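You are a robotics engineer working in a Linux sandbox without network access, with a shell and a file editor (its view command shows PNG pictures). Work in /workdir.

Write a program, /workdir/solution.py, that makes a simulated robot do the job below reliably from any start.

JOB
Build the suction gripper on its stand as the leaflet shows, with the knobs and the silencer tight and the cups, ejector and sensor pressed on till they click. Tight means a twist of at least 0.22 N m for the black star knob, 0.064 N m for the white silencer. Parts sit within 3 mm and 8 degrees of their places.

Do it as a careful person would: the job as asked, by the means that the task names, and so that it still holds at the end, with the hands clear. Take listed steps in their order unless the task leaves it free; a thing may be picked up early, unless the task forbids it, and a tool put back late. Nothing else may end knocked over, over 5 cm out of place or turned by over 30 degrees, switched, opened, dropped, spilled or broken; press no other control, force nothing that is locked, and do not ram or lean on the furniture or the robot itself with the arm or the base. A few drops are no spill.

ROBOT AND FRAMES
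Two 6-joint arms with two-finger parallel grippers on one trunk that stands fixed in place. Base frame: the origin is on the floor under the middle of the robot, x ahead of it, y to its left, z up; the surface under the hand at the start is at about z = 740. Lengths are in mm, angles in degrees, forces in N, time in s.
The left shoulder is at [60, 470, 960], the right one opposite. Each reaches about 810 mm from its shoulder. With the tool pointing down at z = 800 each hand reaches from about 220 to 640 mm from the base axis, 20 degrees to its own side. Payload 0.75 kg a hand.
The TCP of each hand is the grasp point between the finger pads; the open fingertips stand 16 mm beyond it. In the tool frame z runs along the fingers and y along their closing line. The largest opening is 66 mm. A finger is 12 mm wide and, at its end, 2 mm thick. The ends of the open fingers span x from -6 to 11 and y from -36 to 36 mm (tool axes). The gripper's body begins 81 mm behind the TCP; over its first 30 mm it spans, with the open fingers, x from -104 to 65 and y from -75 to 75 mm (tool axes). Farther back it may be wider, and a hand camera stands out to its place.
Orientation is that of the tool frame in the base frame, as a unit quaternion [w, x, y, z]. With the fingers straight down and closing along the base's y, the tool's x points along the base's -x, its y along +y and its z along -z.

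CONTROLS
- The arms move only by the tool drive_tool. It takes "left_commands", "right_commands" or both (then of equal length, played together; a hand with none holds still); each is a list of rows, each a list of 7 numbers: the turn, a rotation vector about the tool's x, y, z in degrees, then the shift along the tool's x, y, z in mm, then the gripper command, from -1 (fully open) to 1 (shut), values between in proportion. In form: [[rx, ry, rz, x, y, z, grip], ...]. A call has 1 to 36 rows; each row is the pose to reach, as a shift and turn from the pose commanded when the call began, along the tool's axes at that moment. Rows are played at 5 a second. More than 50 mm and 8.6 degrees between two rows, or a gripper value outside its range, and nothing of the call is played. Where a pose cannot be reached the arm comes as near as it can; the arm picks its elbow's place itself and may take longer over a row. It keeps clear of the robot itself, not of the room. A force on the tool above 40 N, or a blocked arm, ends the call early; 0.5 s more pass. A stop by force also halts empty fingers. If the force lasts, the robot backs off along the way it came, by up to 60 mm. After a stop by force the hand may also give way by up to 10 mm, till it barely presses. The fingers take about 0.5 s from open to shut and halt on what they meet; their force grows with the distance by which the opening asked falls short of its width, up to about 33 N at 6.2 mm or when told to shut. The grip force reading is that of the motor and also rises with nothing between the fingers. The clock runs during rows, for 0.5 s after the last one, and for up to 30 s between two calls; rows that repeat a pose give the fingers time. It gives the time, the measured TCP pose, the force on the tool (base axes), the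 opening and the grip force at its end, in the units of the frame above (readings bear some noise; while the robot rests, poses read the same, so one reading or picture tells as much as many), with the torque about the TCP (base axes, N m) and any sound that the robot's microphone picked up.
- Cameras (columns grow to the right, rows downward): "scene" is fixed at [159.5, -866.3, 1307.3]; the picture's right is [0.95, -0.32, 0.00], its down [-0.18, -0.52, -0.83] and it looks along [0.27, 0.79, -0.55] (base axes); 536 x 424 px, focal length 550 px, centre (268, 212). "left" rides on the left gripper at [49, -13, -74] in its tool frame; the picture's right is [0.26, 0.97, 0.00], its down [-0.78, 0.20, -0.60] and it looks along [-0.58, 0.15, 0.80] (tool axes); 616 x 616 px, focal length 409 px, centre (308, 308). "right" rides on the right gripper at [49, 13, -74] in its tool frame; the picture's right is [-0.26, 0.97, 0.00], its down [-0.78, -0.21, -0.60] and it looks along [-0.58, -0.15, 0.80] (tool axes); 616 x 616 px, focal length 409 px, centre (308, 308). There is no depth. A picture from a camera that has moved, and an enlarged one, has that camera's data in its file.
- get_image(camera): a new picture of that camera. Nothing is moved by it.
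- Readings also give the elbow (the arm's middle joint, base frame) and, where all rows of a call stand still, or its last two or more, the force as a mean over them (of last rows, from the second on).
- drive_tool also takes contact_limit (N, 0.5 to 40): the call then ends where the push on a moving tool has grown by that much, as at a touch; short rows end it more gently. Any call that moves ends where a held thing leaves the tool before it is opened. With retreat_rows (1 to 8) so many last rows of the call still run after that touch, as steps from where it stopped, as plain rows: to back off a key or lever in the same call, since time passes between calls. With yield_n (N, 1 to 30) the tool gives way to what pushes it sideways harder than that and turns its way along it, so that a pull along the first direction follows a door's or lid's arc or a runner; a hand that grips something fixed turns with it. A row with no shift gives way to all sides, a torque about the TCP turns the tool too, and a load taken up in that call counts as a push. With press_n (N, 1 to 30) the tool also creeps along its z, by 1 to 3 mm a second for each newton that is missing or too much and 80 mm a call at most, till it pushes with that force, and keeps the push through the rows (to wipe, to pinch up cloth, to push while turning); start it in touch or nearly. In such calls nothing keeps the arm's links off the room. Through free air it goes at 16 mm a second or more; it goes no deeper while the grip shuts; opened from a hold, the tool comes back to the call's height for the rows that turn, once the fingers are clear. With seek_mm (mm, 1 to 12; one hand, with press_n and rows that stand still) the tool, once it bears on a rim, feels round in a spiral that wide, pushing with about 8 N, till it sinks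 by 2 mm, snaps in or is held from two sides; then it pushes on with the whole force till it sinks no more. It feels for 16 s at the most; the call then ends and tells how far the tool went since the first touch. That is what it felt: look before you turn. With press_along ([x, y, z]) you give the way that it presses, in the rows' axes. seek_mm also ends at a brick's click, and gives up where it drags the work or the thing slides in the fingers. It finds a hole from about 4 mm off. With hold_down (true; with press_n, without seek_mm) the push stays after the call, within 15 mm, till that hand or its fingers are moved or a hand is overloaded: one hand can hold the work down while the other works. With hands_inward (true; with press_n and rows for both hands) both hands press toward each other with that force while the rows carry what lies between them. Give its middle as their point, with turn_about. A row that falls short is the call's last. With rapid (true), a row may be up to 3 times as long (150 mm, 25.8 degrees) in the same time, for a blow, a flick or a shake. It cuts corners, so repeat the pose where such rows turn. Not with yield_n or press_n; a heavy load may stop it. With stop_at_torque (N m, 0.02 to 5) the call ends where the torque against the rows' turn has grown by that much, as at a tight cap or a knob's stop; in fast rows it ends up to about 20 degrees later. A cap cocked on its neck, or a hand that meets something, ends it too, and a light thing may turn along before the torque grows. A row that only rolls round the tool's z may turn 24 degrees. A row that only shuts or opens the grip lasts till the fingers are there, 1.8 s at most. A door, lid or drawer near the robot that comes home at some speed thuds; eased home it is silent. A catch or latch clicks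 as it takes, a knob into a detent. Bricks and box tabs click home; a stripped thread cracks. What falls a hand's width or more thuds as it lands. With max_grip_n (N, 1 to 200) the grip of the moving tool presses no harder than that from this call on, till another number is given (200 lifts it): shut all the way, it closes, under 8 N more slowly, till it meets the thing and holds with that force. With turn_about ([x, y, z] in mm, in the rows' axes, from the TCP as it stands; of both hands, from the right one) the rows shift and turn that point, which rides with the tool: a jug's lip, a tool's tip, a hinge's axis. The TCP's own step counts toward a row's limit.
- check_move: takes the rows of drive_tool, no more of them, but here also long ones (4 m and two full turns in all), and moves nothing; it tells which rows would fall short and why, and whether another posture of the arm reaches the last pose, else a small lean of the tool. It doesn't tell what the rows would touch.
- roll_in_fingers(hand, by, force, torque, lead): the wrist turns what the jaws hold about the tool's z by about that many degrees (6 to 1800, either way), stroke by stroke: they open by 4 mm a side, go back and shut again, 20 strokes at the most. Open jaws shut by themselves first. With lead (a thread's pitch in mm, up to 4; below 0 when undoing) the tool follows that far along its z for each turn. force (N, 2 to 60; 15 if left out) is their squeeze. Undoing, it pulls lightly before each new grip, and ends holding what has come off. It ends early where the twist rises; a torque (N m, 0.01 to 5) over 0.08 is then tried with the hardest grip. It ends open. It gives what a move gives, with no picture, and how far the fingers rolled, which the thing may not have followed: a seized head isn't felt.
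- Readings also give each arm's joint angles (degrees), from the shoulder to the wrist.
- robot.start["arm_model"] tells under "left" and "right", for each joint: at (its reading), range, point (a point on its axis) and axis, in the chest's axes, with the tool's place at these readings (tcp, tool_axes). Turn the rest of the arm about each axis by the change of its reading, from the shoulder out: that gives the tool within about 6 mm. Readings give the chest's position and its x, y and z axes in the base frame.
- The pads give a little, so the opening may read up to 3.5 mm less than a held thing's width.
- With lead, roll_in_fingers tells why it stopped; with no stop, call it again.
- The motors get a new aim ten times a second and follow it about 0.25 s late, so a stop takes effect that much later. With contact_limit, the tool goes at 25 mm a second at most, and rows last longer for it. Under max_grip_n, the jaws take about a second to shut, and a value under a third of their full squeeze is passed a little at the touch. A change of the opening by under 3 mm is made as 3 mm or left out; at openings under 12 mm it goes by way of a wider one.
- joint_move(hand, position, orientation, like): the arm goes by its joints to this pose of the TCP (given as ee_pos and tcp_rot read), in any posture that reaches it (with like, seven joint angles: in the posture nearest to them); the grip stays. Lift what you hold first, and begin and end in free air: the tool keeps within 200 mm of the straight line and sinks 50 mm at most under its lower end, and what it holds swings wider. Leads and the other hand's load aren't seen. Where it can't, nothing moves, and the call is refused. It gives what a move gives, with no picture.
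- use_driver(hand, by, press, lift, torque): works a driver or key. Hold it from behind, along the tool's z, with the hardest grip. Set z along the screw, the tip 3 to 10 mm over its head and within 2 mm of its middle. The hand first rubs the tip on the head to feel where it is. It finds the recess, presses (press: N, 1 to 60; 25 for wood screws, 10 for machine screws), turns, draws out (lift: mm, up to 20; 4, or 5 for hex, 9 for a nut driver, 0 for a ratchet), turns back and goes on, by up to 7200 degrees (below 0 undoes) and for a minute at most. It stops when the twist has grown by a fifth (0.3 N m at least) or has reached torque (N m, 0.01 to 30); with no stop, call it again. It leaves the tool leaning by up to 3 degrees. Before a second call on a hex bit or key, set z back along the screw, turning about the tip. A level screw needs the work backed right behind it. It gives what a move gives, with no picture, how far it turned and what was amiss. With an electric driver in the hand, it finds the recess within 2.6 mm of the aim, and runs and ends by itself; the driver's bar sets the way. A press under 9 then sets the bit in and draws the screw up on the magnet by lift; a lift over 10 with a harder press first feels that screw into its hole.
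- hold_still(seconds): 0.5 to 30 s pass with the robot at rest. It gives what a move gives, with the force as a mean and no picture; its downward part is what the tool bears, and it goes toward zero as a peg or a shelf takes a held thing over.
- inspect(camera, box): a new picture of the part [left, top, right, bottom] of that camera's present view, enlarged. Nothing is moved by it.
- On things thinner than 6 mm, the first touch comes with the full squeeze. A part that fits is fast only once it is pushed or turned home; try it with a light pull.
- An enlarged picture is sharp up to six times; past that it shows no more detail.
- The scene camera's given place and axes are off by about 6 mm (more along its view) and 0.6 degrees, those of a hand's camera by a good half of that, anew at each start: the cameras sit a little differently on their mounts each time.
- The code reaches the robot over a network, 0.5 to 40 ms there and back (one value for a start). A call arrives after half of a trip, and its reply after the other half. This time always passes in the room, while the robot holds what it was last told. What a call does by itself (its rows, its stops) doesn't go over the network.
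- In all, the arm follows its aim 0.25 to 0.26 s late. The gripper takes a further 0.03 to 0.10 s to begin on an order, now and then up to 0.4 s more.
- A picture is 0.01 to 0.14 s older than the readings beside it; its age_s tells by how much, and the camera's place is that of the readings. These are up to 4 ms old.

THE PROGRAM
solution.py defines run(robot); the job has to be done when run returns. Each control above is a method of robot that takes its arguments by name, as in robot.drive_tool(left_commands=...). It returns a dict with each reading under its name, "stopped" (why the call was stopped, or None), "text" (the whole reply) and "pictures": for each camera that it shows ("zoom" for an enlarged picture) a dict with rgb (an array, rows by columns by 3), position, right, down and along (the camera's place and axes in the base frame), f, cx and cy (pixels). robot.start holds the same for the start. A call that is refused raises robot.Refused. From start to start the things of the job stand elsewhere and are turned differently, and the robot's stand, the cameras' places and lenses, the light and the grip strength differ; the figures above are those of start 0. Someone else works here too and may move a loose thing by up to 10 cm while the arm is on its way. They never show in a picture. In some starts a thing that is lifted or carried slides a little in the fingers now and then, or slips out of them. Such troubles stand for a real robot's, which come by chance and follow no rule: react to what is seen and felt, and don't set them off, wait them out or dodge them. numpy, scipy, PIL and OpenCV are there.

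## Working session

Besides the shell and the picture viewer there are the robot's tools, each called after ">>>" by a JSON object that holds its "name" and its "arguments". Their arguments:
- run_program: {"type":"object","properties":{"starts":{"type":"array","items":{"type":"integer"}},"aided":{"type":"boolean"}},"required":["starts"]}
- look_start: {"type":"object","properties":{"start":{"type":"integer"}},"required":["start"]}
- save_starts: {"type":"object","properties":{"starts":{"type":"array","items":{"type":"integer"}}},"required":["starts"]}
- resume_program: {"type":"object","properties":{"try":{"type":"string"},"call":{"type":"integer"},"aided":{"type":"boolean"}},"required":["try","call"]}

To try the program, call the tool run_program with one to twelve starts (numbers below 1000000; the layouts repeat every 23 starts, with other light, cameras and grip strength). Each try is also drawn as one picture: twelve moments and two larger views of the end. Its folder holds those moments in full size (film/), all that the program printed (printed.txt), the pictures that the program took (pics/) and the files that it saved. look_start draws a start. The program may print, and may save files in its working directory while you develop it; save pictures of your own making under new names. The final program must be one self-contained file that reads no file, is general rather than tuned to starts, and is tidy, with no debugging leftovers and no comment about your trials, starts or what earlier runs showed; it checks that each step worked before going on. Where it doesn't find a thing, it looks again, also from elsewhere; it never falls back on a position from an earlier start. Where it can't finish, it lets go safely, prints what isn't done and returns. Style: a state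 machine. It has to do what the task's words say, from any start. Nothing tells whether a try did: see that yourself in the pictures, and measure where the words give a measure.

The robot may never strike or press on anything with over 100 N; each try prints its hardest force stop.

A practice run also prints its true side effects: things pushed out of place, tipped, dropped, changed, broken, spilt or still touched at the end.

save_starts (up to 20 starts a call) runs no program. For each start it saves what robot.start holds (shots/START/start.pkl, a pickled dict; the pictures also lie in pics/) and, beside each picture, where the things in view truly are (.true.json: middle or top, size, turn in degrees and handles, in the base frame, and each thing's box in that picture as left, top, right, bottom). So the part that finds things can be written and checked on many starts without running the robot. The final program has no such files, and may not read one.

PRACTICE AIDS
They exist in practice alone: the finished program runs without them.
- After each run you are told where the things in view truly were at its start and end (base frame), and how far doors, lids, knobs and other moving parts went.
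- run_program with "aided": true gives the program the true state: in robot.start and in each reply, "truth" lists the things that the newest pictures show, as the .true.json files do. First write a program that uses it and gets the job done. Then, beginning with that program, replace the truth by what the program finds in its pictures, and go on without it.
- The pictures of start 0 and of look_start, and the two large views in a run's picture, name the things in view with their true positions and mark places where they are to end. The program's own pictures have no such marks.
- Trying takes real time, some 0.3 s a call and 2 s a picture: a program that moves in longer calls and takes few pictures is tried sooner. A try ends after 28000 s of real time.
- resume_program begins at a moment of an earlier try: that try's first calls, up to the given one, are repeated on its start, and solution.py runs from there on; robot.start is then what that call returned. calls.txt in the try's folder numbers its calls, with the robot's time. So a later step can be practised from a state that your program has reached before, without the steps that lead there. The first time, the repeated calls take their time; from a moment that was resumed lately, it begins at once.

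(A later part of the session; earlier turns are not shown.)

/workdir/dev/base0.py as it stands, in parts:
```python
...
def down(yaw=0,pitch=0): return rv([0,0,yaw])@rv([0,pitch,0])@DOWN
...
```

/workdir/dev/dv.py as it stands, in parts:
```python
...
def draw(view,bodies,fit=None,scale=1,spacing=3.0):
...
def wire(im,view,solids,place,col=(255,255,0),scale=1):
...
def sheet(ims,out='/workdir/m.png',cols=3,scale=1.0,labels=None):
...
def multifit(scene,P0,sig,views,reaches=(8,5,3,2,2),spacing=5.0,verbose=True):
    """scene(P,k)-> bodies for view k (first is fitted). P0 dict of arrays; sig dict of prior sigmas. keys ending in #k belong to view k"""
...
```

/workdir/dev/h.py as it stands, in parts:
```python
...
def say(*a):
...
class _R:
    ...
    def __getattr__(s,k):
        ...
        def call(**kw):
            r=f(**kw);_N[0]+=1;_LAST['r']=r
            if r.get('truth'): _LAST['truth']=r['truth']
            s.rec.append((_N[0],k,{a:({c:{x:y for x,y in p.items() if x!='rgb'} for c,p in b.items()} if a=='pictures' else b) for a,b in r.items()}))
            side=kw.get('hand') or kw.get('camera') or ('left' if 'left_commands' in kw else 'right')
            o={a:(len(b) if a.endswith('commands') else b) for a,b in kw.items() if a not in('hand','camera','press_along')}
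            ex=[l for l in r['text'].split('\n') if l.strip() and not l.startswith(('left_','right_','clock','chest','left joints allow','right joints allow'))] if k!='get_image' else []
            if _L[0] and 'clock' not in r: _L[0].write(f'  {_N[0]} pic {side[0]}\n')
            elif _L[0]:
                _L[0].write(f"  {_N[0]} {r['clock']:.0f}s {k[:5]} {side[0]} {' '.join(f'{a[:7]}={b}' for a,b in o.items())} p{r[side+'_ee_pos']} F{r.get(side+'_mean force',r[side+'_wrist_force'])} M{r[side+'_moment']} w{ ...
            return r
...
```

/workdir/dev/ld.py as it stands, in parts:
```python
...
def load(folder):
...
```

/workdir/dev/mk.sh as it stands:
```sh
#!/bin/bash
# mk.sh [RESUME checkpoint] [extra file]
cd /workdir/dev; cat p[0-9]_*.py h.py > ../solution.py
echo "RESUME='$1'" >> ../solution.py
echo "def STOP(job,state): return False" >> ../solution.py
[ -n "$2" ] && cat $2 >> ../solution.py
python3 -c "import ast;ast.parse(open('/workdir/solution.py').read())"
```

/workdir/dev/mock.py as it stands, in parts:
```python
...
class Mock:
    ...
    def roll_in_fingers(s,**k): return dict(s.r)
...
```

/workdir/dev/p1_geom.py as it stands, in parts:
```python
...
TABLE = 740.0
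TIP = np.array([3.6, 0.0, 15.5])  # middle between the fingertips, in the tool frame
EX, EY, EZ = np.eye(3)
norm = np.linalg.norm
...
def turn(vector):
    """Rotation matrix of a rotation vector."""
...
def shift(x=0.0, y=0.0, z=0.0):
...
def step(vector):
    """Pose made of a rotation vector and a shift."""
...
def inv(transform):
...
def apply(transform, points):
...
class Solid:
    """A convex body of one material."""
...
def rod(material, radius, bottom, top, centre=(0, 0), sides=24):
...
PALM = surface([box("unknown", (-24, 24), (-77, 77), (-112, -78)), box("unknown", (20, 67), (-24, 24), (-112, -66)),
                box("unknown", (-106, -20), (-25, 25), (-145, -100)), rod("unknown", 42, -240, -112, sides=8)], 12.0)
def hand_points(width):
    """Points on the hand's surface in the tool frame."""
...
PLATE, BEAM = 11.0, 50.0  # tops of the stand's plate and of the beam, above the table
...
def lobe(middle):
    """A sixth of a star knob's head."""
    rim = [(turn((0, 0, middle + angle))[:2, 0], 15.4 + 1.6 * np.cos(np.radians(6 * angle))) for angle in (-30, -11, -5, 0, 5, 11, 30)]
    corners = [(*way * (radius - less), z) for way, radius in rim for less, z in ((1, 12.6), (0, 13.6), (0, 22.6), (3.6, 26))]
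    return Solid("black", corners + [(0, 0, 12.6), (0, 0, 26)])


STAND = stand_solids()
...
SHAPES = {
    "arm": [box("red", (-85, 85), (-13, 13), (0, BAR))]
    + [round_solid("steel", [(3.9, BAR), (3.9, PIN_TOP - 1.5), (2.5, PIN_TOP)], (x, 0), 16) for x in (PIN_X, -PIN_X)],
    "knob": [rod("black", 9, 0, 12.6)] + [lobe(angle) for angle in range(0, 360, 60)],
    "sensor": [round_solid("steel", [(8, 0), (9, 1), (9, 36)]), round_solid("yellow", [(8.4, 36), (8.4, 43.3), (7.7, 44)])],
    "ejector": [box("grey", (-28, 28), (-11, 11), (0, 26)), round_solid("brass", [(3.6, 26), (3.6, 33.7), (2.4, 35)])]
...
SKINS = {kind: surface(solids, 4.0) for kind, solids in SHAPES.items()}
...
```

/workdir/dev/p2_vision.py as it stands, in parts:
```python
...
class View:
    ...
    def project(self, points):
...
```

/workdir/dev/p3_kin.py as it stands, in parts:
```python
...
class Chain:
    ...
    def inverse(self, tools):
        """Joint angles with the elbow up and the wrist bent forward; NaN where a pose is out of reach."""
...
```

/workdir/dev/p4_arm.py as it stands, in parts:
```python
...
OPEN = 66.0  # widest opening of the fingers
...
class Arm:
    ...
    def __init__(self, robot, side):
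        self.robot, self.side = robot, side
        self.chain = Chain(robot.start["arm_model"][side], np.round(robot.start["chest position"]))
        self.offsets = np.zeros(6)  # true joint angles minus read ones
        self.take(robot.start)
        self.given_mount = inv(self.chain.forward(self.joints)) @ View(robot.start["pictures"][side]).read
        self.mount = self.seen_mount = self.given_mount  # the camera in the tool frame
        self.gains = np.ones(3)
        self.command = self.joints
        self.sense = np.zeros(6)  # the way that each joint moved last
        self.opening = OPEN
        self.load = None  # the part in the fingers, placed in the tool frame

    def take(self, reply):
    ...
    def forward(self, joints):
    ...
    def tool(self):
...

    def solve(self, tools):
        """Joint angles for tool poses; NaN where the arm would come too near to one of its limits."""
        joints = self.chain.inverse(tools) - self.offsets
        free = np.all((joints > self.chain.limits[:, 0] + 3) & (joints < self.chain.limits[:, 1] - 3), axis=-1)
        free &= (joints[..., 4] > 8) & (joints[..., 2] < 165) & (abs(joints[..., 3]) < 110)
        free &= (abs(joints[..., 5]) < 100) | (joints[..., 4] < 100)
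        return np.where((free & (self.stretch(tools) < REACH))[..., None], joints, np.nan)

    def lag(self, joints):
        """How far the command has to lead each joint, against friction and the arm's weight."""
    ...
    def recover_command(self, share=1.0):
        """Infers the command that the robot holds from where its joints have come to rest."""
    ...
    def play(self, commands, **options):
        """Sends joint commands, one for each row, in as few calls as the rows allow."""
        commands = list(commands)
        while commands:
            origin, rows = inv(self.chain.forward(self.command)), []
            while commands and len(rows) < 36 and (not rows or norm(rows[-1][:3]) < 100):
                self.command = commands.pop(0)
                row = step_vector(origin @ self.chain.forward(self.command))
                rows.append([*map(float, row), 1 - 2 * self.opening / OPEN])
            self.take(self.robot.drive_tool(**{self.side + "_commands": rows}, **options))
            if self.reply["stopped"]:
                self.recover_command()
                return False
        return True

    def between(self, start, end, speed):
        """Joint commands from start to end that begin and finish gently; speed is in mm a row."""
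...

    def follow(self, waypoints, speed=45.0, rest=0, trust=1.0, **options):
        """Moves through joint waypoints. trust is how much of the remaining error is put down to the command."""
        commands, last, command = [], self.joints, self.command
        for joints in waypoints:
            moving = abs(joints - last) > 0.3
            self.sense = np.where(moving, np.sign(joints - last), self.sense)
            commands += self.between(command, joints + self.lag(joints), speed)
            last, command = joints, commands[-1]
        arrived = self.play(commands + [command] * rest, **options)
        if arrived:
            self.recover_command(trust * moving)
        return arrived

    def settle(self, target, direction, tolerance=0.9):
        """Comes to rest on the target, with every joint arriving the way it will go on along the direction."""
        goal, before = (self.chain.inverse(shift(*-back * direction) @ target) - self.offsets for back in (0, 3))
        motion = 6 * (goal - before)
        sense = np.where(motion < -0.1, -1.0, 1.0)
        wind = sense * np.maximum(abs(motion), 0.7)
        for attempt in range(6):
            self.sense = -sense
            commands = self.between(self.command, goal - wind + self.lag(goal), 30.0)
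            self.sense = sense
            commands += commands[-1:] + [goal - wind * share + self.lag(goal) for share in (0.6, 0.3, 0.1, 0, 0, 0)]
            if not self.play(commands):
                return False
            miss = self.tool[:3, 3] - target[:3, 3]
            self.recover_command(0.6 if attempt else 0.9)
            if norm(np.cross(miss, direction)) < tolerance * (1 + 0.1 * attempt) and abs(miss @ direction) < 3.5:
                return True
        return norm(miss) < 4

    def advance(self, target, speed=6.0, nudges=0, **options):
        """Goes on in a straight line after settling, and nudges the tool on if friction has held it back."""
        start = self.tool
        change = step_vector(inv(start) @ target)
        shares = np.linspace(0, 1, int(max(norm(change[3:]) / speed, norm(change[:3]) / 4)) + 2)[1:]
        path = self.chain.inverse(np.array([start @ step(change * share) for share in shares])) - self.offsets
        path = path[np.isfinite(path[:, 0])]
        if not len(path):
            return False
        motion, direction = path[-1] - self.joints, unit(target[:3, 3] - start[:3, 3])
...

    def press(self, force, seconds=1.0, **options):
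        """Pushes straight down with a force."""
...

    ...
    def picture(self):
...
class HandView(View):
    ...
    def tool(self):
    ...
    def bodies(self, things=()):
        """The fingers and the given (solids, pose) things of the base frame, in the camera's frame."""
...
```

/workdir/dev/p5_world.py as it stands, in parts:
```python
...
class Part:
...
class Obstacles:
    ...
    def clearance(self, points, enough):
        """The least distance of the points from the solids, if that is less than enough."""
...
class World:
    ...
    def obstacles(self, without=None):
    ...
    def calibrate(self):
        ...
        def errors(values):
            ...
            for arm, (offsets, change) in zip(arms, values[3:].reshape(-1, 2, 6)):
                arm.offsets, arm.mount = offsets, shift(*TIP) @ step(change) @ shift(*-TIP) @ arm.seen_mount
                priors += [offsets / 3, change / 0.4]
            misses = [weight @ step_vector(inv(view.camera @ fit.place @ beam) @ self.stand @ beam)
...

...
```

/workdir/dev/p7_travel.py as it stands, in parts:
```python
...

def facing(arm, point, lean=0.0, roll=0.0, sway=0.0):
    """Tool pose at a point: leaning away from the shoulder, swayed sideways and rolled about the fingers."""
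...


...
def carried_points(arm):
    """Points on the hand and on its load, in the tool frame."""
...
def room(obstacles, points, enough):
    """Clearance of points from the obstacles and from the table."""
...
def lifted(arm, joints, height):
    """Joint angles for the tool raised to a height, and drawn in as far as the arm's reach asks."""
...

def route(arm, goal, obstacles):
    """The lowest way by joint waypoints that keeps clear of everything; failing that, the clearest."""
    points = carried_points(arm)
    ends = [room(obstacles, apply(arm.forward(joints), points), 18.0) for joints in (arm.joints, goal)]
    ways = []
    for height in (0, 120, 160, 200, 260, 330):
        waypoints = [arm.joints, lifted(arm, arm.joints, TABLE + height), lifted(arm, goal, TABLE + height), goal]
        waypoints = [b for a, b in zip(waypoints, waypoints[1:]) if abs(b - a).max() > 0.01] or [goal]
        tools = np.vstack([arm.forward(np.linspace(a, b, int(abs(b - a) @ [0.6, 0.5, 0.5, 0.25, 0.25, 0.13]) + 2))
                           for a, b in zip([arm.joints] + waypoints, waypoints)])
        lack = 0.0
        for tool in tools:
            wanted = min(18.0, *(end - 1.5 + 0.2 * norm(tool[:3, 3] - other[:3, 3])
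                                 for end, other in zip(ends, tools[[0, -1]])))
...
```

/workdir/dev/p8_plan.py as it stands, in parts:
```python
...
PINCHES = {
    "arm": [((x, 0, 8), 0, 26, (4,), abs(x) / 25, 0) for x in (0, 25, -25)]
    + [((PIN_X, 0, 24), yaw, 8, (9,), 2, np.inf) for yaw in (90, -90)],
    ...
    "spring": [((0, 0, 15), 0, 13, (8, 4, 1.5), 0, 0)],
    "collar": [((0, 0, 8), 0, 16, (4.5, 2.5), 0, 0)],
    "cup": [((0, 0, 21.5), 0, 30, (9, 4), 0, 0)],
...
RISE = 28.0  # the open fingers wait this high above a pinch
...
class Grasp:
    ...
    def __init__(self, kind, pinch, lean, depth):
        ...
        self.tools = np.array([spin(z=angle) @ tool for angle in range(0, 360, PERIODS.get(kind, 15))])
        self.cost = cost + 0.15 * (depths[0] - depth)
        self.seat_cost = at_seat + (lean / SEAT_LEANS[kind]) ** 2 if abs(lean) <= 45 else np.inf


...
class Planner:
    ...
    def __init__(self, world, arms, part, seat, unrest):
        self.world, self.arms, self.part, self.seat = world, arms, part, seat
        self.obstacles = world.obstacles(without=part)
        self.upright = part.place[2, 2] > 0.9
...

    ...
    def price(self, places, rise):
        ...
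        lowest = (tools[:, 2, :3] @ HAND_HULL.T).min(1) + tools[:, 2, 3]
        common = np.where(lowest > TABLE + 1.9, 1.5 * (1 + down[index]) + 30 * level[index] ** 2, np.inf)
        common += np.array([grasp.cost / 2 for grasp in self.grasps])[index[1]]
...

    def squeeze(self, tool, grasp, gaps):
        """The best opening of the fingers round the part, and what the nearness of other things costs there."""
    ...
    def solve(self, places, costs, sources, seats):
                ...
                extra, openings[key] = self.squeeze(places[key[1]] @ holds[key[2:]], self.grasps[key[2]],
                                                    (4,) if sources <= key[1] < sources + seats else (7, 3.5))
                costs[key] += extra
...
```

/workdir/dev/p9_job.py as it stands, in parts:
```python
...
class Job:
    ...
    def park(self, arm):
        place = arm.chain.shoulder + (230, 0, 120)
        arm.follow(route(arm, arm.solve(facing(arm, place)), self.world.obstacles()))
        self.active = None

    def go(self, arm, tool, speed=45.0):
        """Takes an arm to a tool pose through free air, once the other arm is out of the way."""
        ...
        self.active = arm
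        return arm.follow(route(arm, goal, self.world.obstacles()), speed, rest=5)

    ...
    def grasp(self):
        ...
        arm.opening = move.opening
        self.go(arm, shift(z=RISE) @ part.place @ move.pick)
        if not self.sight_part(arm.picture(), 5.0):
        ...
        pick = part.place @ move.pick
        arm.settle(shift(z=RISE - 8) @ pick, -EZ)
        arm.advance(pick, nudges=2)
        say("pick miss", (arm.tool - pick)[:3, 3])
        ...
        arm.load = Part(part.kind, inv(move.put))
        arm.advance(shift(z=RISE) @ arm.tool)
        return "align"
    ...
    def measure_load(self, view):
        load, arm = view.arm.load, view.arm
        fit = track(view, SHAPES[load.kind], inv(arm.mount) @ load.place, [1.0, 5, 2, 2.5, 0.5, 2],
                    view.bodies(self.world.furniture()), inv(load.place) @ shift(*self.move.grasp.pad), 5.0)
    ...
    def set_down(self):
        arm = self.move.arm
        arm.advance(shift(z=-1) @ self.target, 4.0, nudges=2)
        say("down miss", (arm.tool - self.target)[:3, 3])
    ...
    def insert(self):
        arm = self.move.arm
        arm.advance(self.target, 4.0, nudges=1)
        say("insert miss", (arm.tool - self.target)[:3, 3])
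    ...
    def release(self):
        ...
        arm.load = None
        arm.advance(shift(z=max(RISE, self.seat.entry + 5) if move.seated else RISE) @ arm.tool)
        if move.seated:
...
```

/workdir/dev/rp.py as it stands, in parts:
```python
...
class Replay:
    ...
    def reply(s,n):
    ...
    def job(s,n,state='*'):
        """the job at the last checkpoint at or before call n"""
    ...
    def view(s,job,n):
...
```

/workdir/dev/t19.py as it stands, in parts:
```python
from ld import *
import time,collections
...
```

```bash
cd /workdir/dev && cat > t29.py <<'E'
from rp import *
R=Replay('019');ims=[]
for n in (82,84,91,94):
    j=R.job(n+1 if n<90 else 92);v=R.view(j,n);p=j.part.place if n<90 else v.tool@v.arm.load.place
    pl=inv(v.camera)@p;c=v.project(apply(pl,(0,0,15)));h=int(27*v.f/pl[2,3]);x,y=np.int32(c-h);k=420/(2*h)
    im=cv2.resize(np.uint8(255*(v.rgb/255.)**.5),None,fx=k,fy=k,interpolation=cv2.INTER_CUBIC);x,y=int(x*k),int(y*k)
    ims.append(im[y:y+420,x:x+420].copy())
    if n in(84,91): ims.append(wire(im,v,SHAPES['knob'],pl,scale=k)[y:y+420,x:x+420])
sheet(ims,cols=3)
E
python3 t29.py
```

```text
(no output)
```

View /workdir/m.png

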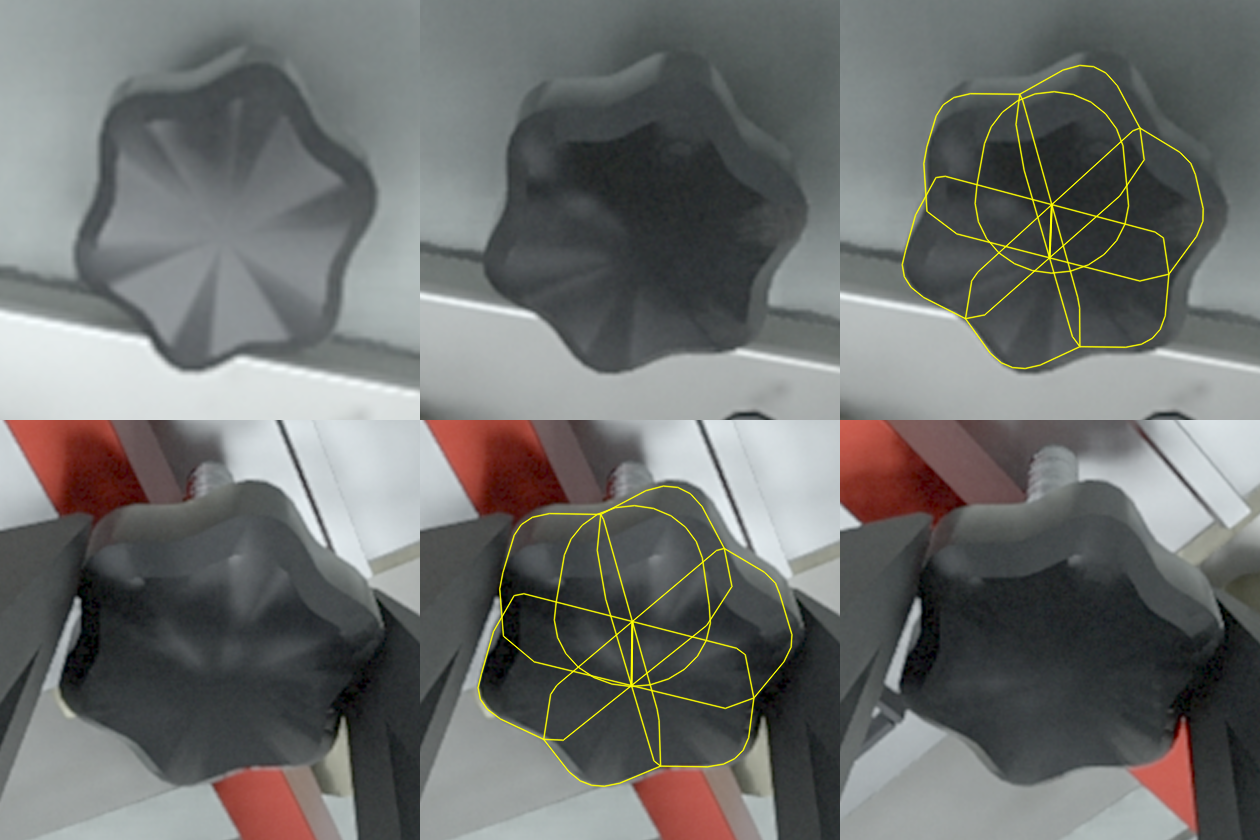

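```bash
cd /workdir/dev && cat > t30.py <<'E'
from rp import *
R=Replay('019');V=[];G=[];O=[]
for n in (82,84,91,94):
    j=R.job(n+1 if n<90 else 92);v=R.view(j,n);p=j.part.place.copy() if n<90 else v.tool@v.arm.load.place
    if n<90: p[2,3]=740.
    else: p=v.tool@shift(0,0,-1.2)@inv(j.move.put)
    V.append(v);G.append(inv(v.camera)@p);O.append(v.bodies([(STAND,j.world.stand)]))
def knob(P):
    r0,a,zb,zt,c,b=P['k'];S=[]
    for m in range(0,360,60):
        rim=[(turn((0,0,m+t))[:2,0],r0+a*np.cos(np.radians(6*t))) for t in(-30,-13,-6,0,6,13,30)]
        S.append(Solid('black',[(*w*(r-l),z) for w,r in rim for l,z in((b,zb),(0,zb+1),(0,zt),(c,26))]+[(0,0,zb),(0,0,26)]))
    return S
P0=dict(k=[15.9,1.4,12.6,22.6,3.6,1]);sig=dict(k=[1,1,2,2,1,.3])
for k in range(4): P0[f'p#{k}']=np.zeros(6);sig[f'p#{k}']=[.4,.4 if k<2 else 1.5,10,3,3,.7]
P0['p#2'][3:5]=P0['p#3'][3:5]=0
Q,S=multifit(lambda P,k:[(knob(P),G[k]@step(P[f'p#{k}']))]+O[k],P0,sig,V,(12,8,5,3,2,2),3.0)
for k in Q: print(k,Q[k],S[k])
ims=[]
for k,v in enumerate(V):
    pl=G[k]@step(Q[f'p#{k}']);c=v.project(apply(pl,(0,0,15)));h=int(27*v.f/pl[2,3]);x,y=np.int32(c-h);s=320/(2*h)
    v.rgb=np.uint8(255*(v.rgb/255.)**.5);im=draw(v,[(knob(Q),pl)]+O[k],scale=s);x,y=int(x*s),int(y*s);ims.append(im[y:y+320,x:x+320])
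sheet(ims,cols=4)
E
python3 t30.py
```

```text
reach 12 n 458 good 0.71 med 0.71
reach 8 n 461 good 0.8 med 0.48
reach 5 n 462 good 0.81 med 0.41
reach 3 n 467 good 0.83 med 0.29
reach 2 n 469 good 0.86 med 0.27
reach 2 n 462 good 0.86 med 0.26
k [16.72  1.49 12.06 22.27  3.76  1.  ] [0.13 0.04 0.77 0.67 0.64 0.3 ]
p#0 [ 0.01 -0.01 -1.17  0.61 -1.47  0.03] [0.4  0.39 0.8  0.19 0.35 0.65]
p#1 [-0.02 -0.02 -0.83  1.43  0.03  0.85] [0.38 0.38 0.44 0.17 0.41 0.46]
p#2 [ 0.    0.11 -1.04  0.27  0.78 -0.59] [0.37 0.79 0.37 0.38 0.31 0.38]
p#3 [-0.    0.41 -1.18  0.21  0.8  -0.55] [0.37 0.71 0.34 0.36 0.31 0.38]
```

View /workdir/m.png

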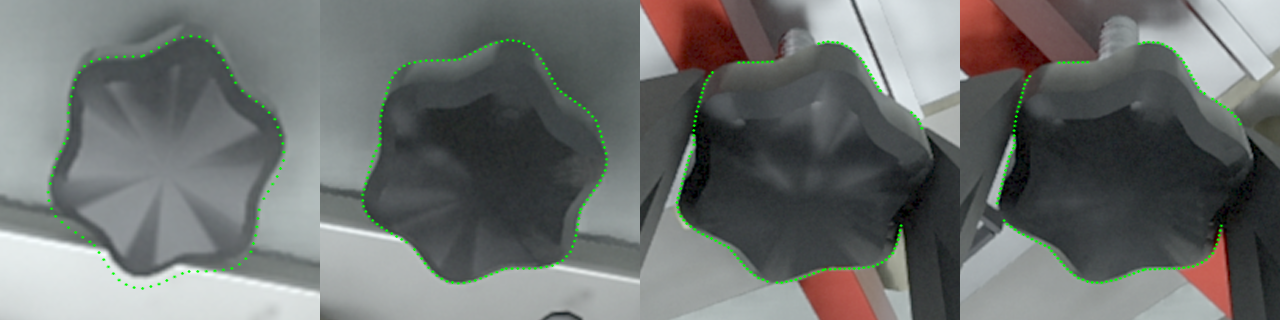

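```bash
cd /workdir/dev
python3 - <<'E'
p='p1_geom.py';s=open(p).read()
s=s.replace("15.4 + 1.6 * np.cos(np.radians(6 * angle))) for angle in (-30, -11, -5, 0, 5, 11, 30)]","16.85 + 1.5 * np.cos(np.radians(6 * angle))) for angle in (-30, -13, -6, 0, 6, 13, 30)]")
s=s.replace("((1, 12.6), (0, 13.6), (0, 22.6), (3.6, 26))]","((1, 12), (0, 13), (0, 22.3), (3.8, 26))]").replace("[(0, 0, 12.6), (0, 0, 26)]","[(0, 0, 12), (0, 0, 26)]").replace('rod("black", 9, 0, 12.6)','rod("black", 9, 0, 12)')
open(p,'w').write(s)

p='p5_world.py';s=open(p).read()
s=s.replace('''                arm.offsets, arm.mount = offsets, shift(*TIP) @ step(change) @ shift(*-TIP) @ arm.seen_mount
                priors += [offsets / 3, change / 0.4]''','''                tips = shift(*apply(inv(arm.seen_mount), TIP))
                arm.offsets, arm.mount = offsets, arm.seen_mount @ tips @ step(change) @ inv(tips)
                priors += [offsets / 3, change / (0.4, 0.4, 0.4, 0.1, 0.12, 0.8)]''')
open(p,'w').write(s)

p='p4_arm.py';s=open(p).read()
a=s.index('    def advance(');b=s.index('    def press(')
s=s[:a]+'''    def advance(self, way, speed=6.0, **options):
        """Shifts the tool in a straight line; joints that turn back take up their slack, idle ones are relaxed."""
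        shares = np.linspace(0, 1, int(norm(way) / speed) + 2)
        path = self.chain.inverse(np.array([shift(*way * share) @ self.tool for share in shares]))
        path = path[np.isfinite(path[:, 0])]
        motion, command = path[-1] - path[0], self.command - self.lag(self.joints)
        self.sense = np.where(abs(motion) > 0.012 * norm(way), np.sign(motion), np.clip(self.sense, -0.3, 0.3))
        commands = list(command + self.lag(self.joints) + path[1:] - path[0]) or [self.command]
        return self.play(commands + commands[-1:] * 2, **options)

    def descend(self, target, speed=5.0, nudges=1):
        """Goes straight down to the height of a tool pose; gives how far above it the tool has stayed."""
        for attempt in range(1 + nudges):
            short = self.tool[2, 3] - target[2, 3]
            if short < 0.7 or not self.advance(-EZ * (min(short, 3.0) if attempt else short), speed):
                break
        return self.tool[2, 3] - target[2, 3]

'''+s[b:]
open(p,'w').write(s)

p='p8_plan.py';s=open(p).read()
s=s.replace('"arm": [((x, 0, 8), 0, 26, (4,)','"arm": [((x, 0, 6), 0, 26, (4,)').replace('lowest > TABLE + 1.9','lowest > TABLE + 1.4')
s=s.replace('"collar": [((0, 0, 8), 0, 16, (4.5, 2.5)','"collar": [((0, 0, 7), 0, 16, (4.5, 2.5)')
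a=s.index('    def squeeze(');b=s.index('    def solve(')
s=s[:a]+'''    def squeeze(self, tool, grasp, seated):
        """The best opening of the fingers round the part, and what the nearness of other things costs there."""
        tool, gaps, enough = (shift(z=3) @ tool, (4,), 2.0) if seated else (tool, (7, 3.5), 6.0)
        options = []
        for gap in gaps:
            opening = min(OPEN, grasp.width + 2 * gap)
            fingers = np.vstack([hand_points(width)[:-len(PALM)] for width in (opening, grasp.width)])
            free = min(self.obstacles.clearance(apply(tool, fingers), enough), self.obstacles.clearance(apply(tool, PALM), 14.0) - 8)
            options.append((3 * (1 - free / enough) ** 2 + 0.15 * (gaps[0] - gap) if free > 0.5 else np.inf, opening))
            if free >= enough:
                break
        return min(options)

'''+s[b:]
s=s.replace("""                                                    (4,) if sources <= key[1] < sources + seats else (7, 3.5))""","""                                                    sources <= key[1] < sources + seats)""")
open(p,'w').write(s)

p='p9_job.py';s=open(p).read()
s=s.replace("arm.advance(pick, nudges=2)","arm.descend(pick, nudges=2)").replace("arm.advance(shift(z=RISE) @ arm.tool)","arm.advance(RISE * EZ)")
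s=s.replace("arm.advance(shift(z=-1) @ self.target, 4.0, nudges=2)","arm.descend(shift(z=-1) @ self.target, 4.0, 2)")
s=s.replace("arm.advance(self.target, 4.0, nudges=1)","arm.descend(self.target)")
s=s.replace("arm.advance(shift(z=max(RISE, self.seat.entry + 5) if move.seated else RISE) @ arm.tool)","arm.advance(EZ * (max(RISE, self.seat.entry + 5) if move.seated else RISE))")
s=s.replace("[1.0, 5, 2, 2.5, 0.5, 2]","[1.0, 5, 2, 2.5, 0.5, 3]")
open(p,'w').write(s)
E
cat > x1.py <<'E'
def fasten(self):
    arm=self.move.arm
    if self.part.kind!='knob': return 'release'
    arm.press(4,1.0);say('pressed',(arm.tool-self.target)[:3,3])
    for k in range(2):
        arm.take(self.robot.roll_in_fingers(hand=arm.side,by=720,force=15,torque=0.3,lead=1.25));say('rolled',(arm.tool-self.target)[:3,3]);arm.picture()
    return 'stop'
def insert(self):
    arm=self.move.arm
    short=arm.descend(shift(z=self.seat.entry-6)@self.target,4.0,0);say('entry',(arm.tool-self.target)[:3,3])
    if short>3:
        arm.press(8,1.0,seek_mm=4);say('seek',(arm.tool-self.target)[:3,3])
    if self.part.kind!='knob':
        arm.descend(self.target);say('insert miss',(arm.tool-self.target)[:3,3])
    arm.picture();return 'fasten'
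Job.fasten=fasten;Job.insert=insert
E
./mk.sh /workdir/runs/019_start0/ck_42_choose.pkl x1.py
cat > /workdir/lg.sh <<'E'
#!/bin/bash
# lg.sh RUN [from-pattern]
f=$(ls -d /workdir/runs/$1* | head -1)/log.txt
sed -n "/${2:-^choose}/,\$p" $f | grep -v ' pic ' | sed 's/ sd \[.*//; s/ M\[[^]]*\]//; s/  */ /g; s/ drive//; s/ \(left_co\|right_c\)=/ /' | cut -c1-330
E
chmod +x /workdir/lg.sh
```

```text
(no output)
```

>>> {"name": "resume_program", "arguments": {"try": "019_start0", "call": 42, "aided": true}}

```text
start 0: the program ran to its end; ended at 269 s after 65 calls; force stops 6, the hardest at 61 N; side effects: none; picture: runs/021_start0/film.png
truly, at the start (base frame, mm): green spring middle [282.0, 51.0, 751.0], turned 8.0 degrees; red cross arm middle [293.0, 291.0, 769.0], turned 178.0 degrees; red cross arm middle [439.0, -327.0, 769.0], turned 88.0 degrees; green spring middle [383.0, 207.0, 751.0], turned 109.0 degrees; green spring middle [352.0, -380.0, 751.0], turned -180.0 degrees; brass collar middle [672.0, 312.0, 746.0], turned -124.0 degrees; brass collar middle [404.0, 397.0, 746.0], turned -12.0 degrees; brass collar middle [458.0, -387.0, 746.0], turned -145.0 degrees; green spring middle [515.0, -47.0, 751.0], turned -8.0 degrees; brass collar middle [618.0, -192.0, 746.0], turned 17.0 degrees; blue suction cup middle [454.0, 236.0, 754.0], turned -178.0 degrees; blue suction cup middle [556.0, 267.0, 754.0], turned 123.0 degrees; black star knob middle [454.0, 178.0, 753.0], turned 115.0 degrees; blue suction cup middle [335.0, -439.0, 754.0], turned 33.0 degrees; blue suction cup middle [280.0, -285.0, 754.0], turned 65.0 degrees; grey vacuum ejector middle [536.0, 193.0, 751.0], turned -45.0 degrees
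truly, at the end (base frame, mm): green spring middle [282.0, 51.0, 751.0], turned 8.0 degrees; red cross arm middle [293.0, 291.0, 769.0], turned 178.0 degrees; red cross arm middle [304.0, -502.0, 769.0], turned 28.0 degrees; green spring middle [383.0, 207.0, 751.0], turned 109.0 degrees; brass collar middle [672.0, 312.0, 746.0], turned -124.0 degrees; brass collar middle [404.0, 397.0, 746.0], turned -12.0 degrees; brass collar middle [458.0, -387.0, 746.0], turned -145.0 degrees; green spring middle [515.0, -47.0, 751.0], turned -8.0 degrees; blue suction cup middle [454.0, 236.0, 754.0], turned -178.0 degrees; blue suction cup middle [556.0, 267.0, 754.0], turned 123.0 degrees; black star knob middle [454.0, 178.0, 753.0], turned 115.0 degrees; blue suction cup middle [335.0, -439.0, 754.0], turned 33.0 degrees; blue suction cup middle [280.0, -285.0, 754.0], turned 65.0 degrees; grey vacuum ejector middle [536.0, 193.0, 751.0], turned -45.0 degrees; black star knob middle [544.0, 25.0, 753.0], turned 152.0 degrees; white silencer middle [673.0, -275.0, 749.0], turned -42.0 degrees
give_up 107 0 cpu 7
```

```bash
cd /workdir && ./lg.sh 021 | grep -v '^ [0-9]* [0-9]*s [lr] [0-9]* p\[' ; ./lg.sh 021 'insert left star'
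```

```text
choose @42
approach right cross arm @42
 part sup 0.98 n 162 err 0.28
 moved [-0. 0. 0. 0.2 -0. -0.3]
grasp right cross arm @45
 move right lean 4 w 8 22 pad [2.5 0. 6.5] cost 5.11 seated False at [ 443.9 -324.9 768.1]
 part sup 0.93 n 204 err 0.34
 moved [-0.1 -0.1 0. -0.5 1.5 2.9]
 pick miss [-0.6 0.3 -0.2]
 closed 7.00 [-0.5 -0. -0.2]
align right cross arm @52
 load sup 0.92 n 171 err 0.28
 in hand [-0.1 -1.3 0.1 0.9 0.1 0.1]
 hover miss [ 0.5 -0.1 0.9]
set_down right cross arm @55
 down miss [ 0.2 -0.4 -0.9]
release right cross arm @57
approach right cross arm @59
 part sup 0.99 n 165 err 0.31
 moved [ 0.1 0. -0. 0.2 -0.3 -0.5]
grasp right cross arm @61
 move right lean 0 w 8 22 pad [2.5 0. 6.5] cost 5.08 seated False at [ 330.1 -542.2 767.4]
 part sup 0.92 n 277 err 0.32
 moved [-0.3 0. -0. 0.3 2. 3.5]
 pick miss [10.8 -8. 41.9]
 closed 0.00 [11.6 -7.4 42.3]
align right cross arm @67
 load sup 0.22 n 34 err 0.58
 in hand [-0.1 1.7 -0.1 -0. 0.1 -0.5]
 hover miss [-0.4 0.7 -0.1]
set_down right cross arm @71
 down miss [-2.4 0.4 -1.4]
release right cross arm @72
approach right cross arm @74
 part sup 0.97 n 143 err 0.32
 moved [ 0. 0.1 0. -3.4 5.2 -0.7]
grasp right cross arm @76
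 move right lean 4 w 8 22 pad [2.5 0. 6.5] cost 5.08 seated False at [ 305.4 -512.3 766.9]
 part sup 0.91 n 203 err 0.39
 moved [-0.2 -0.1 0.1 1.6 2.3 4. ]
 pick miss [ 0.1 -0.4 0.3]
 closed 7.00 [ 0.2 -0.6 0.3]
align right cross arm @83
 load sup 0.92 n 171 err 0.28
 in hand [-0.1 -1. 0.2 0.9 0.1 -0.1]
 hover miss [-0.3 -0.1 -0.6]
set_down right cross arm @87
 down miss [ 0.2 -0.3 -0.6]
release right cross arm @89
approach right cross arm @91
 part sup 0.98 n 163 err 0.28
 moved [ 0. 0.1 -0. 0.1 -0.3 -0.5]
grasp right cross arm @93
 move right lean 0 w 8 22 pad [2.5 0. 6.5] cost 5.08 seated False at [ 329.3 -542.7 767.3]
 part sup 0.93 n 283 err 0.30
 moved [-0.3 0. -0. 0.5 2. 3.8]
 pick miss [12.3 -6.8 42.4]
 closed 0.00 [13.4 -7.3 42.5]
align right cross arm @99
 load sup 0.61 n 95 err 0.22
 in hand [ 0.1 -0.4 0.7 0.1 -0.2 0.4]
 hover miss [ 0.6 -0.1 0.4]
set_down right cross arm @102
 down miss [-0.6 0.3 -1.5]
release right cross arm @103
approach right cross arm @105
 part sup 0.54 n 90 err 0.17
```

```bash
cd /workdir && ./lg.sh 021 'grasp right cross arm @61' | head -14; python3 dev/vn.py 021 s=430 61 63 69
```

```text
grasp right cross arm @61
 move right lean 0 w 8 22 pad [2.5 0. 6.5] cost 5.08 seated False at [ 330.1 -542.2 767.4]
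 62 182s r 27 p[306.0, -493.9, 814.4] F[-2.6, 0.7, 2.8] w22.0 g0.0 stopped in row 21 (right hand): the force on the tool passed its limit at 58 N (the readings are from after the stop); the commanded pose is now the measured one stops so far: 1, the hardest at 58 N | stopped in row 21 (right hand): the force on the tool passed i
 part sup 0.92 n 277 err 0.32
 moved [-0.3 0. -0. 0.3 2. 3.5]
 64 184s r 9 p[304.1, -491.5, 814.4] F[-2.5, -0.6, 2.6] w22.0 g0.0 stopped in row 6 (right hand): the force on the tool passed its limit at 58 N (the readings are from after the stop); the commanded pose is now the measured one stops so far: 2, the hardest at 58 N | stopped in row 6 (right hand): the force on the tool passed its
 65 185s r 11 p[304.8, -491.6, 814.3] F[-2.4, -0.6, 3.7] w22.4 g0.6 stopped in row 4 (right hand): the force on the tool passed its limit at 52 N (the readings are from after the stop); the commanded pose is now the measured one stops so far: 3, the hardest at 58 N | stopped in row 4 (right hand): the force on the tool passed it
 pick miss [10.8 -8. 41.9]
 66 186s r 2 p[305.6, -491.0, 814.6] F[-0.36, 0.8, 0.67] w0.0 g23.3 stops so far: 3, the hardest at 58 N
 closed 0.00 [11.6 -7.4 42.3]
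 67 188s r 7 p[308.8, -491.6, 846.1] F[-0.93, -0.38, -5.72] w0.0 g23.9 stops so far: 3, the hardest at 58 N
align right cross arm @67
 68 190s r 8 p[300.1, -485.0, 783.7] F[2.67, -2.62, 7.73] w0.0 g23.2 stops so far: 3, the hardest at 58 N
 load sup 0.22 n 34 err 0.58
```

View /workdir/runs/021_start0/film.png

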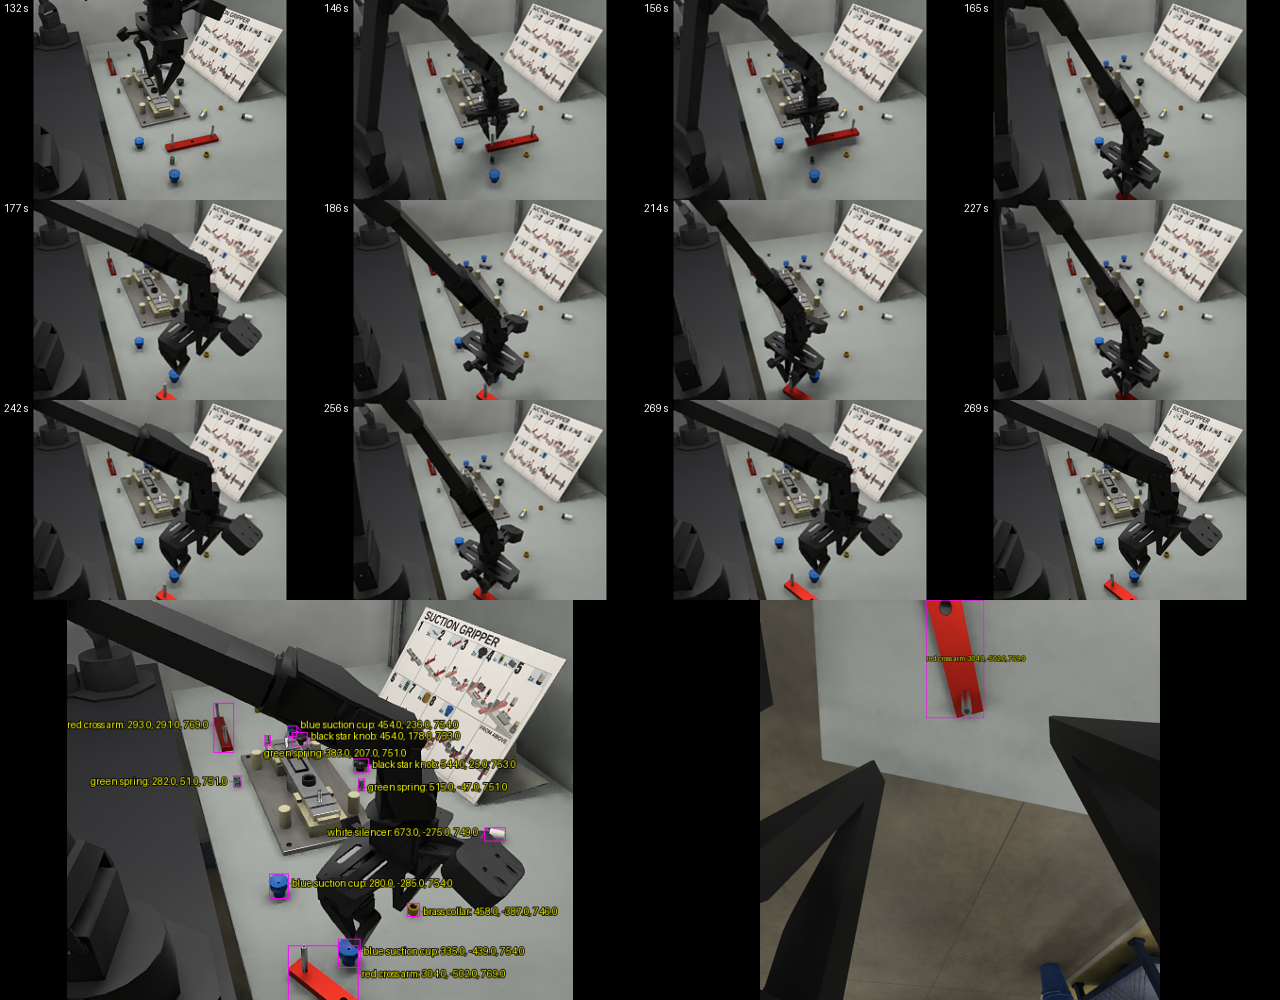

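```bash
cd /workdir/dev && python3 - <<'E'
p='p7_travel.py';s=open(p).read()
a=s.index('def route(')
s=s[:a]+'''def route(arm, goal, obstacles):
    """Joint waypoints that go up, across at the lowest height that leaves a wide berth, and down."""
    points, ways = carried_points(arm), []
    heights = arm.forward(np.array([arm.joints, goal]))[:, 2, 3]
    for height in [0] + [heights.min() + more for more in (40, 70, 100, 140, 190, 250, 320)]:
        start, end = (lifted(arm, joints, height) for joints in (arm.joints, goal))
        tools = arm.forward(np.linspace(start, end, int(abs(end - start) @ [0.5, 0.4, 0.4, 0.2, 0.2, 0.1]) + 2))
        ways.append((min(room(obstacles, apply(tool, points), BERTH) for tool in tools), height, start, end))
        if ways[-1][0] >= BERTH:
            break
    waypoints = [arm.joints, *max(ways)[2:], goal]
    return [b for a, b in zip(waypoints, waypoints[1:]) if abs(b - a).max() > 0.01] or [goal]
'''
s=s.replace('''def facing(''','''BERTH = 25.0  # clearance for fast moves, in which the soft joints cut corners


def facing(''',1).replace('in the tool frame\n\n\nBERTH','in the tool frame\nBERTH')
open(p,'w').write(s)

p='p4_arm.py';s=open(p).read()
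a=s.index('    def follow(');b=s.index('    def settle(')
s=s[:a]+'''    def follow(self, waypoints):
        """Moves through joint waypoints and comes to rest; the last of several legs goes slowly."""
        commands, last, command = [], self.joints, self.command
        for joints in waypoints:
            moving, final = abs(joints - last) > 0.3, joints is waypoints[-1]
            self.sense = np.where(moving, np.sign(joints - last), self.sense)
            speed = 22.0 if final and self.forward(joints)[2, 3] < TABLE + 150 else 45.0
            commands += self.between(command, joints + self.lag(joints), speed)
            commands += commands[-1:] * (5 if final else 2)
            last, command = joints, commands[-1]
        arrived = self.play(commands)
        if arrived:
            self.recover_command(moving)
        return arrived

'''+s[b:]
s=s.replace('''            if self.reply["stopped"]:
                self.recover_command()
''','''            if self.reply["stopped"]:
                self.command, self.sense = self.joints, np.zeros(6)
''')
open(p,'w').write(s)

p='p9_job.py';s=open(p).read()
s=s.replace("def go(self, arm, tool, speed=45.0):","def go(self, arm, tool):").replace("self.world.obstacles()), speed, rest=5)","self.world.obstacles()))")
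s=s.replace("self.go(arm, shift(z=RISE) @ part.place @ move.pick)","self.go(arm, shift(z=move.grasp.rise) @ part.place @ move.pick)").replace("arm.settle(shift(z=RISE - 8) @ pick, -EZ)","arm.settle(shift(z=move.grasp.rise - 6) @ pick, -EZ)")
s=s.replace("arm.advance(EZ * (max(RISE, self.seat.entry + 5) if move.seated else RISE))","arm.advance(EZ * max(move.grasp.rise, move.seated * (self.seat.entry + 5)))")
open(p,'w').write(s)

p='p8_plan.py';s=open(p).read()
s=s.replace('''        self.cost = cost + 0.15''','''        self.rise = RISE + 26 * (self.width < 10)  # a pin stands far up between the fingers
        self.cost = cost + 0.15''')
s=s.replace('''        self.world, self.arms, self.part, self.seat = world, arms, part, seat
''','''        self.world, self.arms, self.seat = world, arms, seat
        bottom = apply(part.place, SKINS[part.kind])[:, 2].min()
        floor = min(TABLE, TABLE + PLATE, bottom + 6, key=lambda level: abs(level - bottom))
        self.part = Part(part.kind, shift(z=floor - bottom) @ part.place)
''')
s=s.replace("floor = min(TABLE, TABLE + PLATE, bottom + 6, key=lambda level: abs(level - bottom))","floor = next((level for level in (TABLE, TABLE + PLATE) if abs(level - bottom) < 5.5), bottom)")
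open(p,'w').write(s)
E
sed -i "s/'left joints allow','right joints allow'))/'left joints allow','right joints allow','stops so far','stopped in'))/" h.py
./mk.sh /workdir/runs/019_start0/ck_42_choose.pkl x1.py; sed -i 's/^from ld import \*/from ld import */' t19.py; cd ..; python3 dev/t19.py 0 3 | grep -v 'spring\|cup\|collar'
```

```text
runs/015_start1 [448.72  29.33]
   arm: [l l0 w26/33 d4 c1.9]
   arm: [r l-22 w8/22 d9 c5.6] [r l0 w26/40 d4 c0.2]
   knob: [l l-4 w34/48 d9 c2.3]
   sensor: [r l-90 w18/32 d4 c9.4] [r l-45 w18/32 d4 c5.6] [r l-4 w18/32 d9 c0.6]
   ejector: [l l-52 w56/66 d8 c5.4] [l l-4 w22/36 d9 c0.3]
   silencer: NONE
runs/016_start14 [396.69 -24.06]
   arm: [r l-22 w8/22 d9 c5.5] [r l0 w26/40 d4 c0.1]
   knob: NONE
   sensor: NONE
   ejector: [l l-52 w56/66 d8 c5.5] [l l-4 w22/36 d9 c0.4]
   silencer: [r l-90 w18/32 d4 c9.3] [l l52 w18/32 d4 c5.3] [l l0 w18/32 d9 c0.4]
runs/016_start3 [400.01 -22.85]
   knob: [l l-22 w34/48 d9 c3.5] [l l0 w34/48 d9 c0.0]
   sensor: [r l52 w18/32 d4 c6.1] [r l0 w18/32 d9 c0.0]
   ejector: [l l-52 w56/66 d8 c5.7] [l l-4 w22/36 d9 c0.4]
   silencer: [r l52 w18/32 d4 c5.6] [r l0 w18/32 d9 c0.6]
```

>>> {"name": "resume_program", "arguments": {"try": "019_start0", "call": 42, "aided": true}}

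```text
start 0: the program ran to its end; ended at 388 s after 62 calls; force stops 0; side effects: sg arm0 is still touched; picture: runs/022_start0/film.png
truly, at the start (base frame, mm): green spring middle [282.0, 51.0, 751.0], turned 8.0 degrees; red cross arm middle [293.0, 291.0, 769.0], turned 178.0 degrees; red cross arm middle [439.0, -327.0, 769.0], turned 88.0 degrees; green spring middle [383.0, 207.0, 751.0], turned 109.0 degrees; green spring middle [352.0, -380.0, 751.0], turned -180.0 degrees; brass collar middle [672.0, 312.0, 746.0], turned -124.0 degrees; brass collar middle [404.0, 397.0, 746.0], turned -12.0 degrees; brass collar middle [458.0, -387.0, 746.0], turned -145.0 degrees; green spring middle [515.0, -47.0, 751.0], turned -8.0 degrees; brass collar middle [618.0, -192.0, 746.0], turned 17.0 degrees; blue suction cup middle [454.0, 236.0, 754.0], turned -178.0 degrees; blue suction cup middle [556.0, 267.0, 754.0], turned 123.0 degrees; black star knob middle [454.0, 178.0, 753.0], turned 115.0 degrees; blue suction cup middle [335.0, -439.0, 754.0], turned 33.0 degrees; blue suction cup middle [280.0, -285.0, 754.0], turned 65.0 degrees; grey vacuum ejector middle [536.0, 193.0, 751.0], turned -45.0 degrees
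truly, at the end (base frame, mm): green spring middle [282.0, 51.0, 751.0], turned 8.0 degrees; red cross arm middle [401.0, 90.0, 819.0], turned -90.0 degrees; red cross arm middle [398.0, -130.0, 819.0], turned 90.0 degrees; green spring middle [383.0, 207.0, 751.0], turned 109.0 degrees; green spring middle [352.0, -380.0, 751.0], turned -180.0 degrees; brass collar middle [458.0, -387.0, 746.0], turned -145.0 degrees; green spring middle [515.0, -47.0, 751.0], turned -8.0 degrees; brass collar middle [618.0, -192.0, 746.0], turned 17.0 degrees; black star knob middle [400.0, 90.0, 822.0], turned 10.0 degrees; blue suction cup middle [335.0, -439.0, 754.0], turned 33.0 degrees; blue suction cup middle [280.0, -285.0, 754.0], turned 65.0 degrees; grey vacuum ejector middle [536.0, 193.0, 751.0], turned -45.0 degrees; black star knob middle [544.0, 25.0, 753.0], turned 152.0 degrees; white silencer middle [673.0, -275.0, 749.0], turned -42.0 degrees; part sensor middle [536.0, -208.0, 749.0], turned 41.0 degrees; gripper beam middle [399.0, -20.0, 784.0], turned -90.0 degrees
stop 104 2 cpu 6
```

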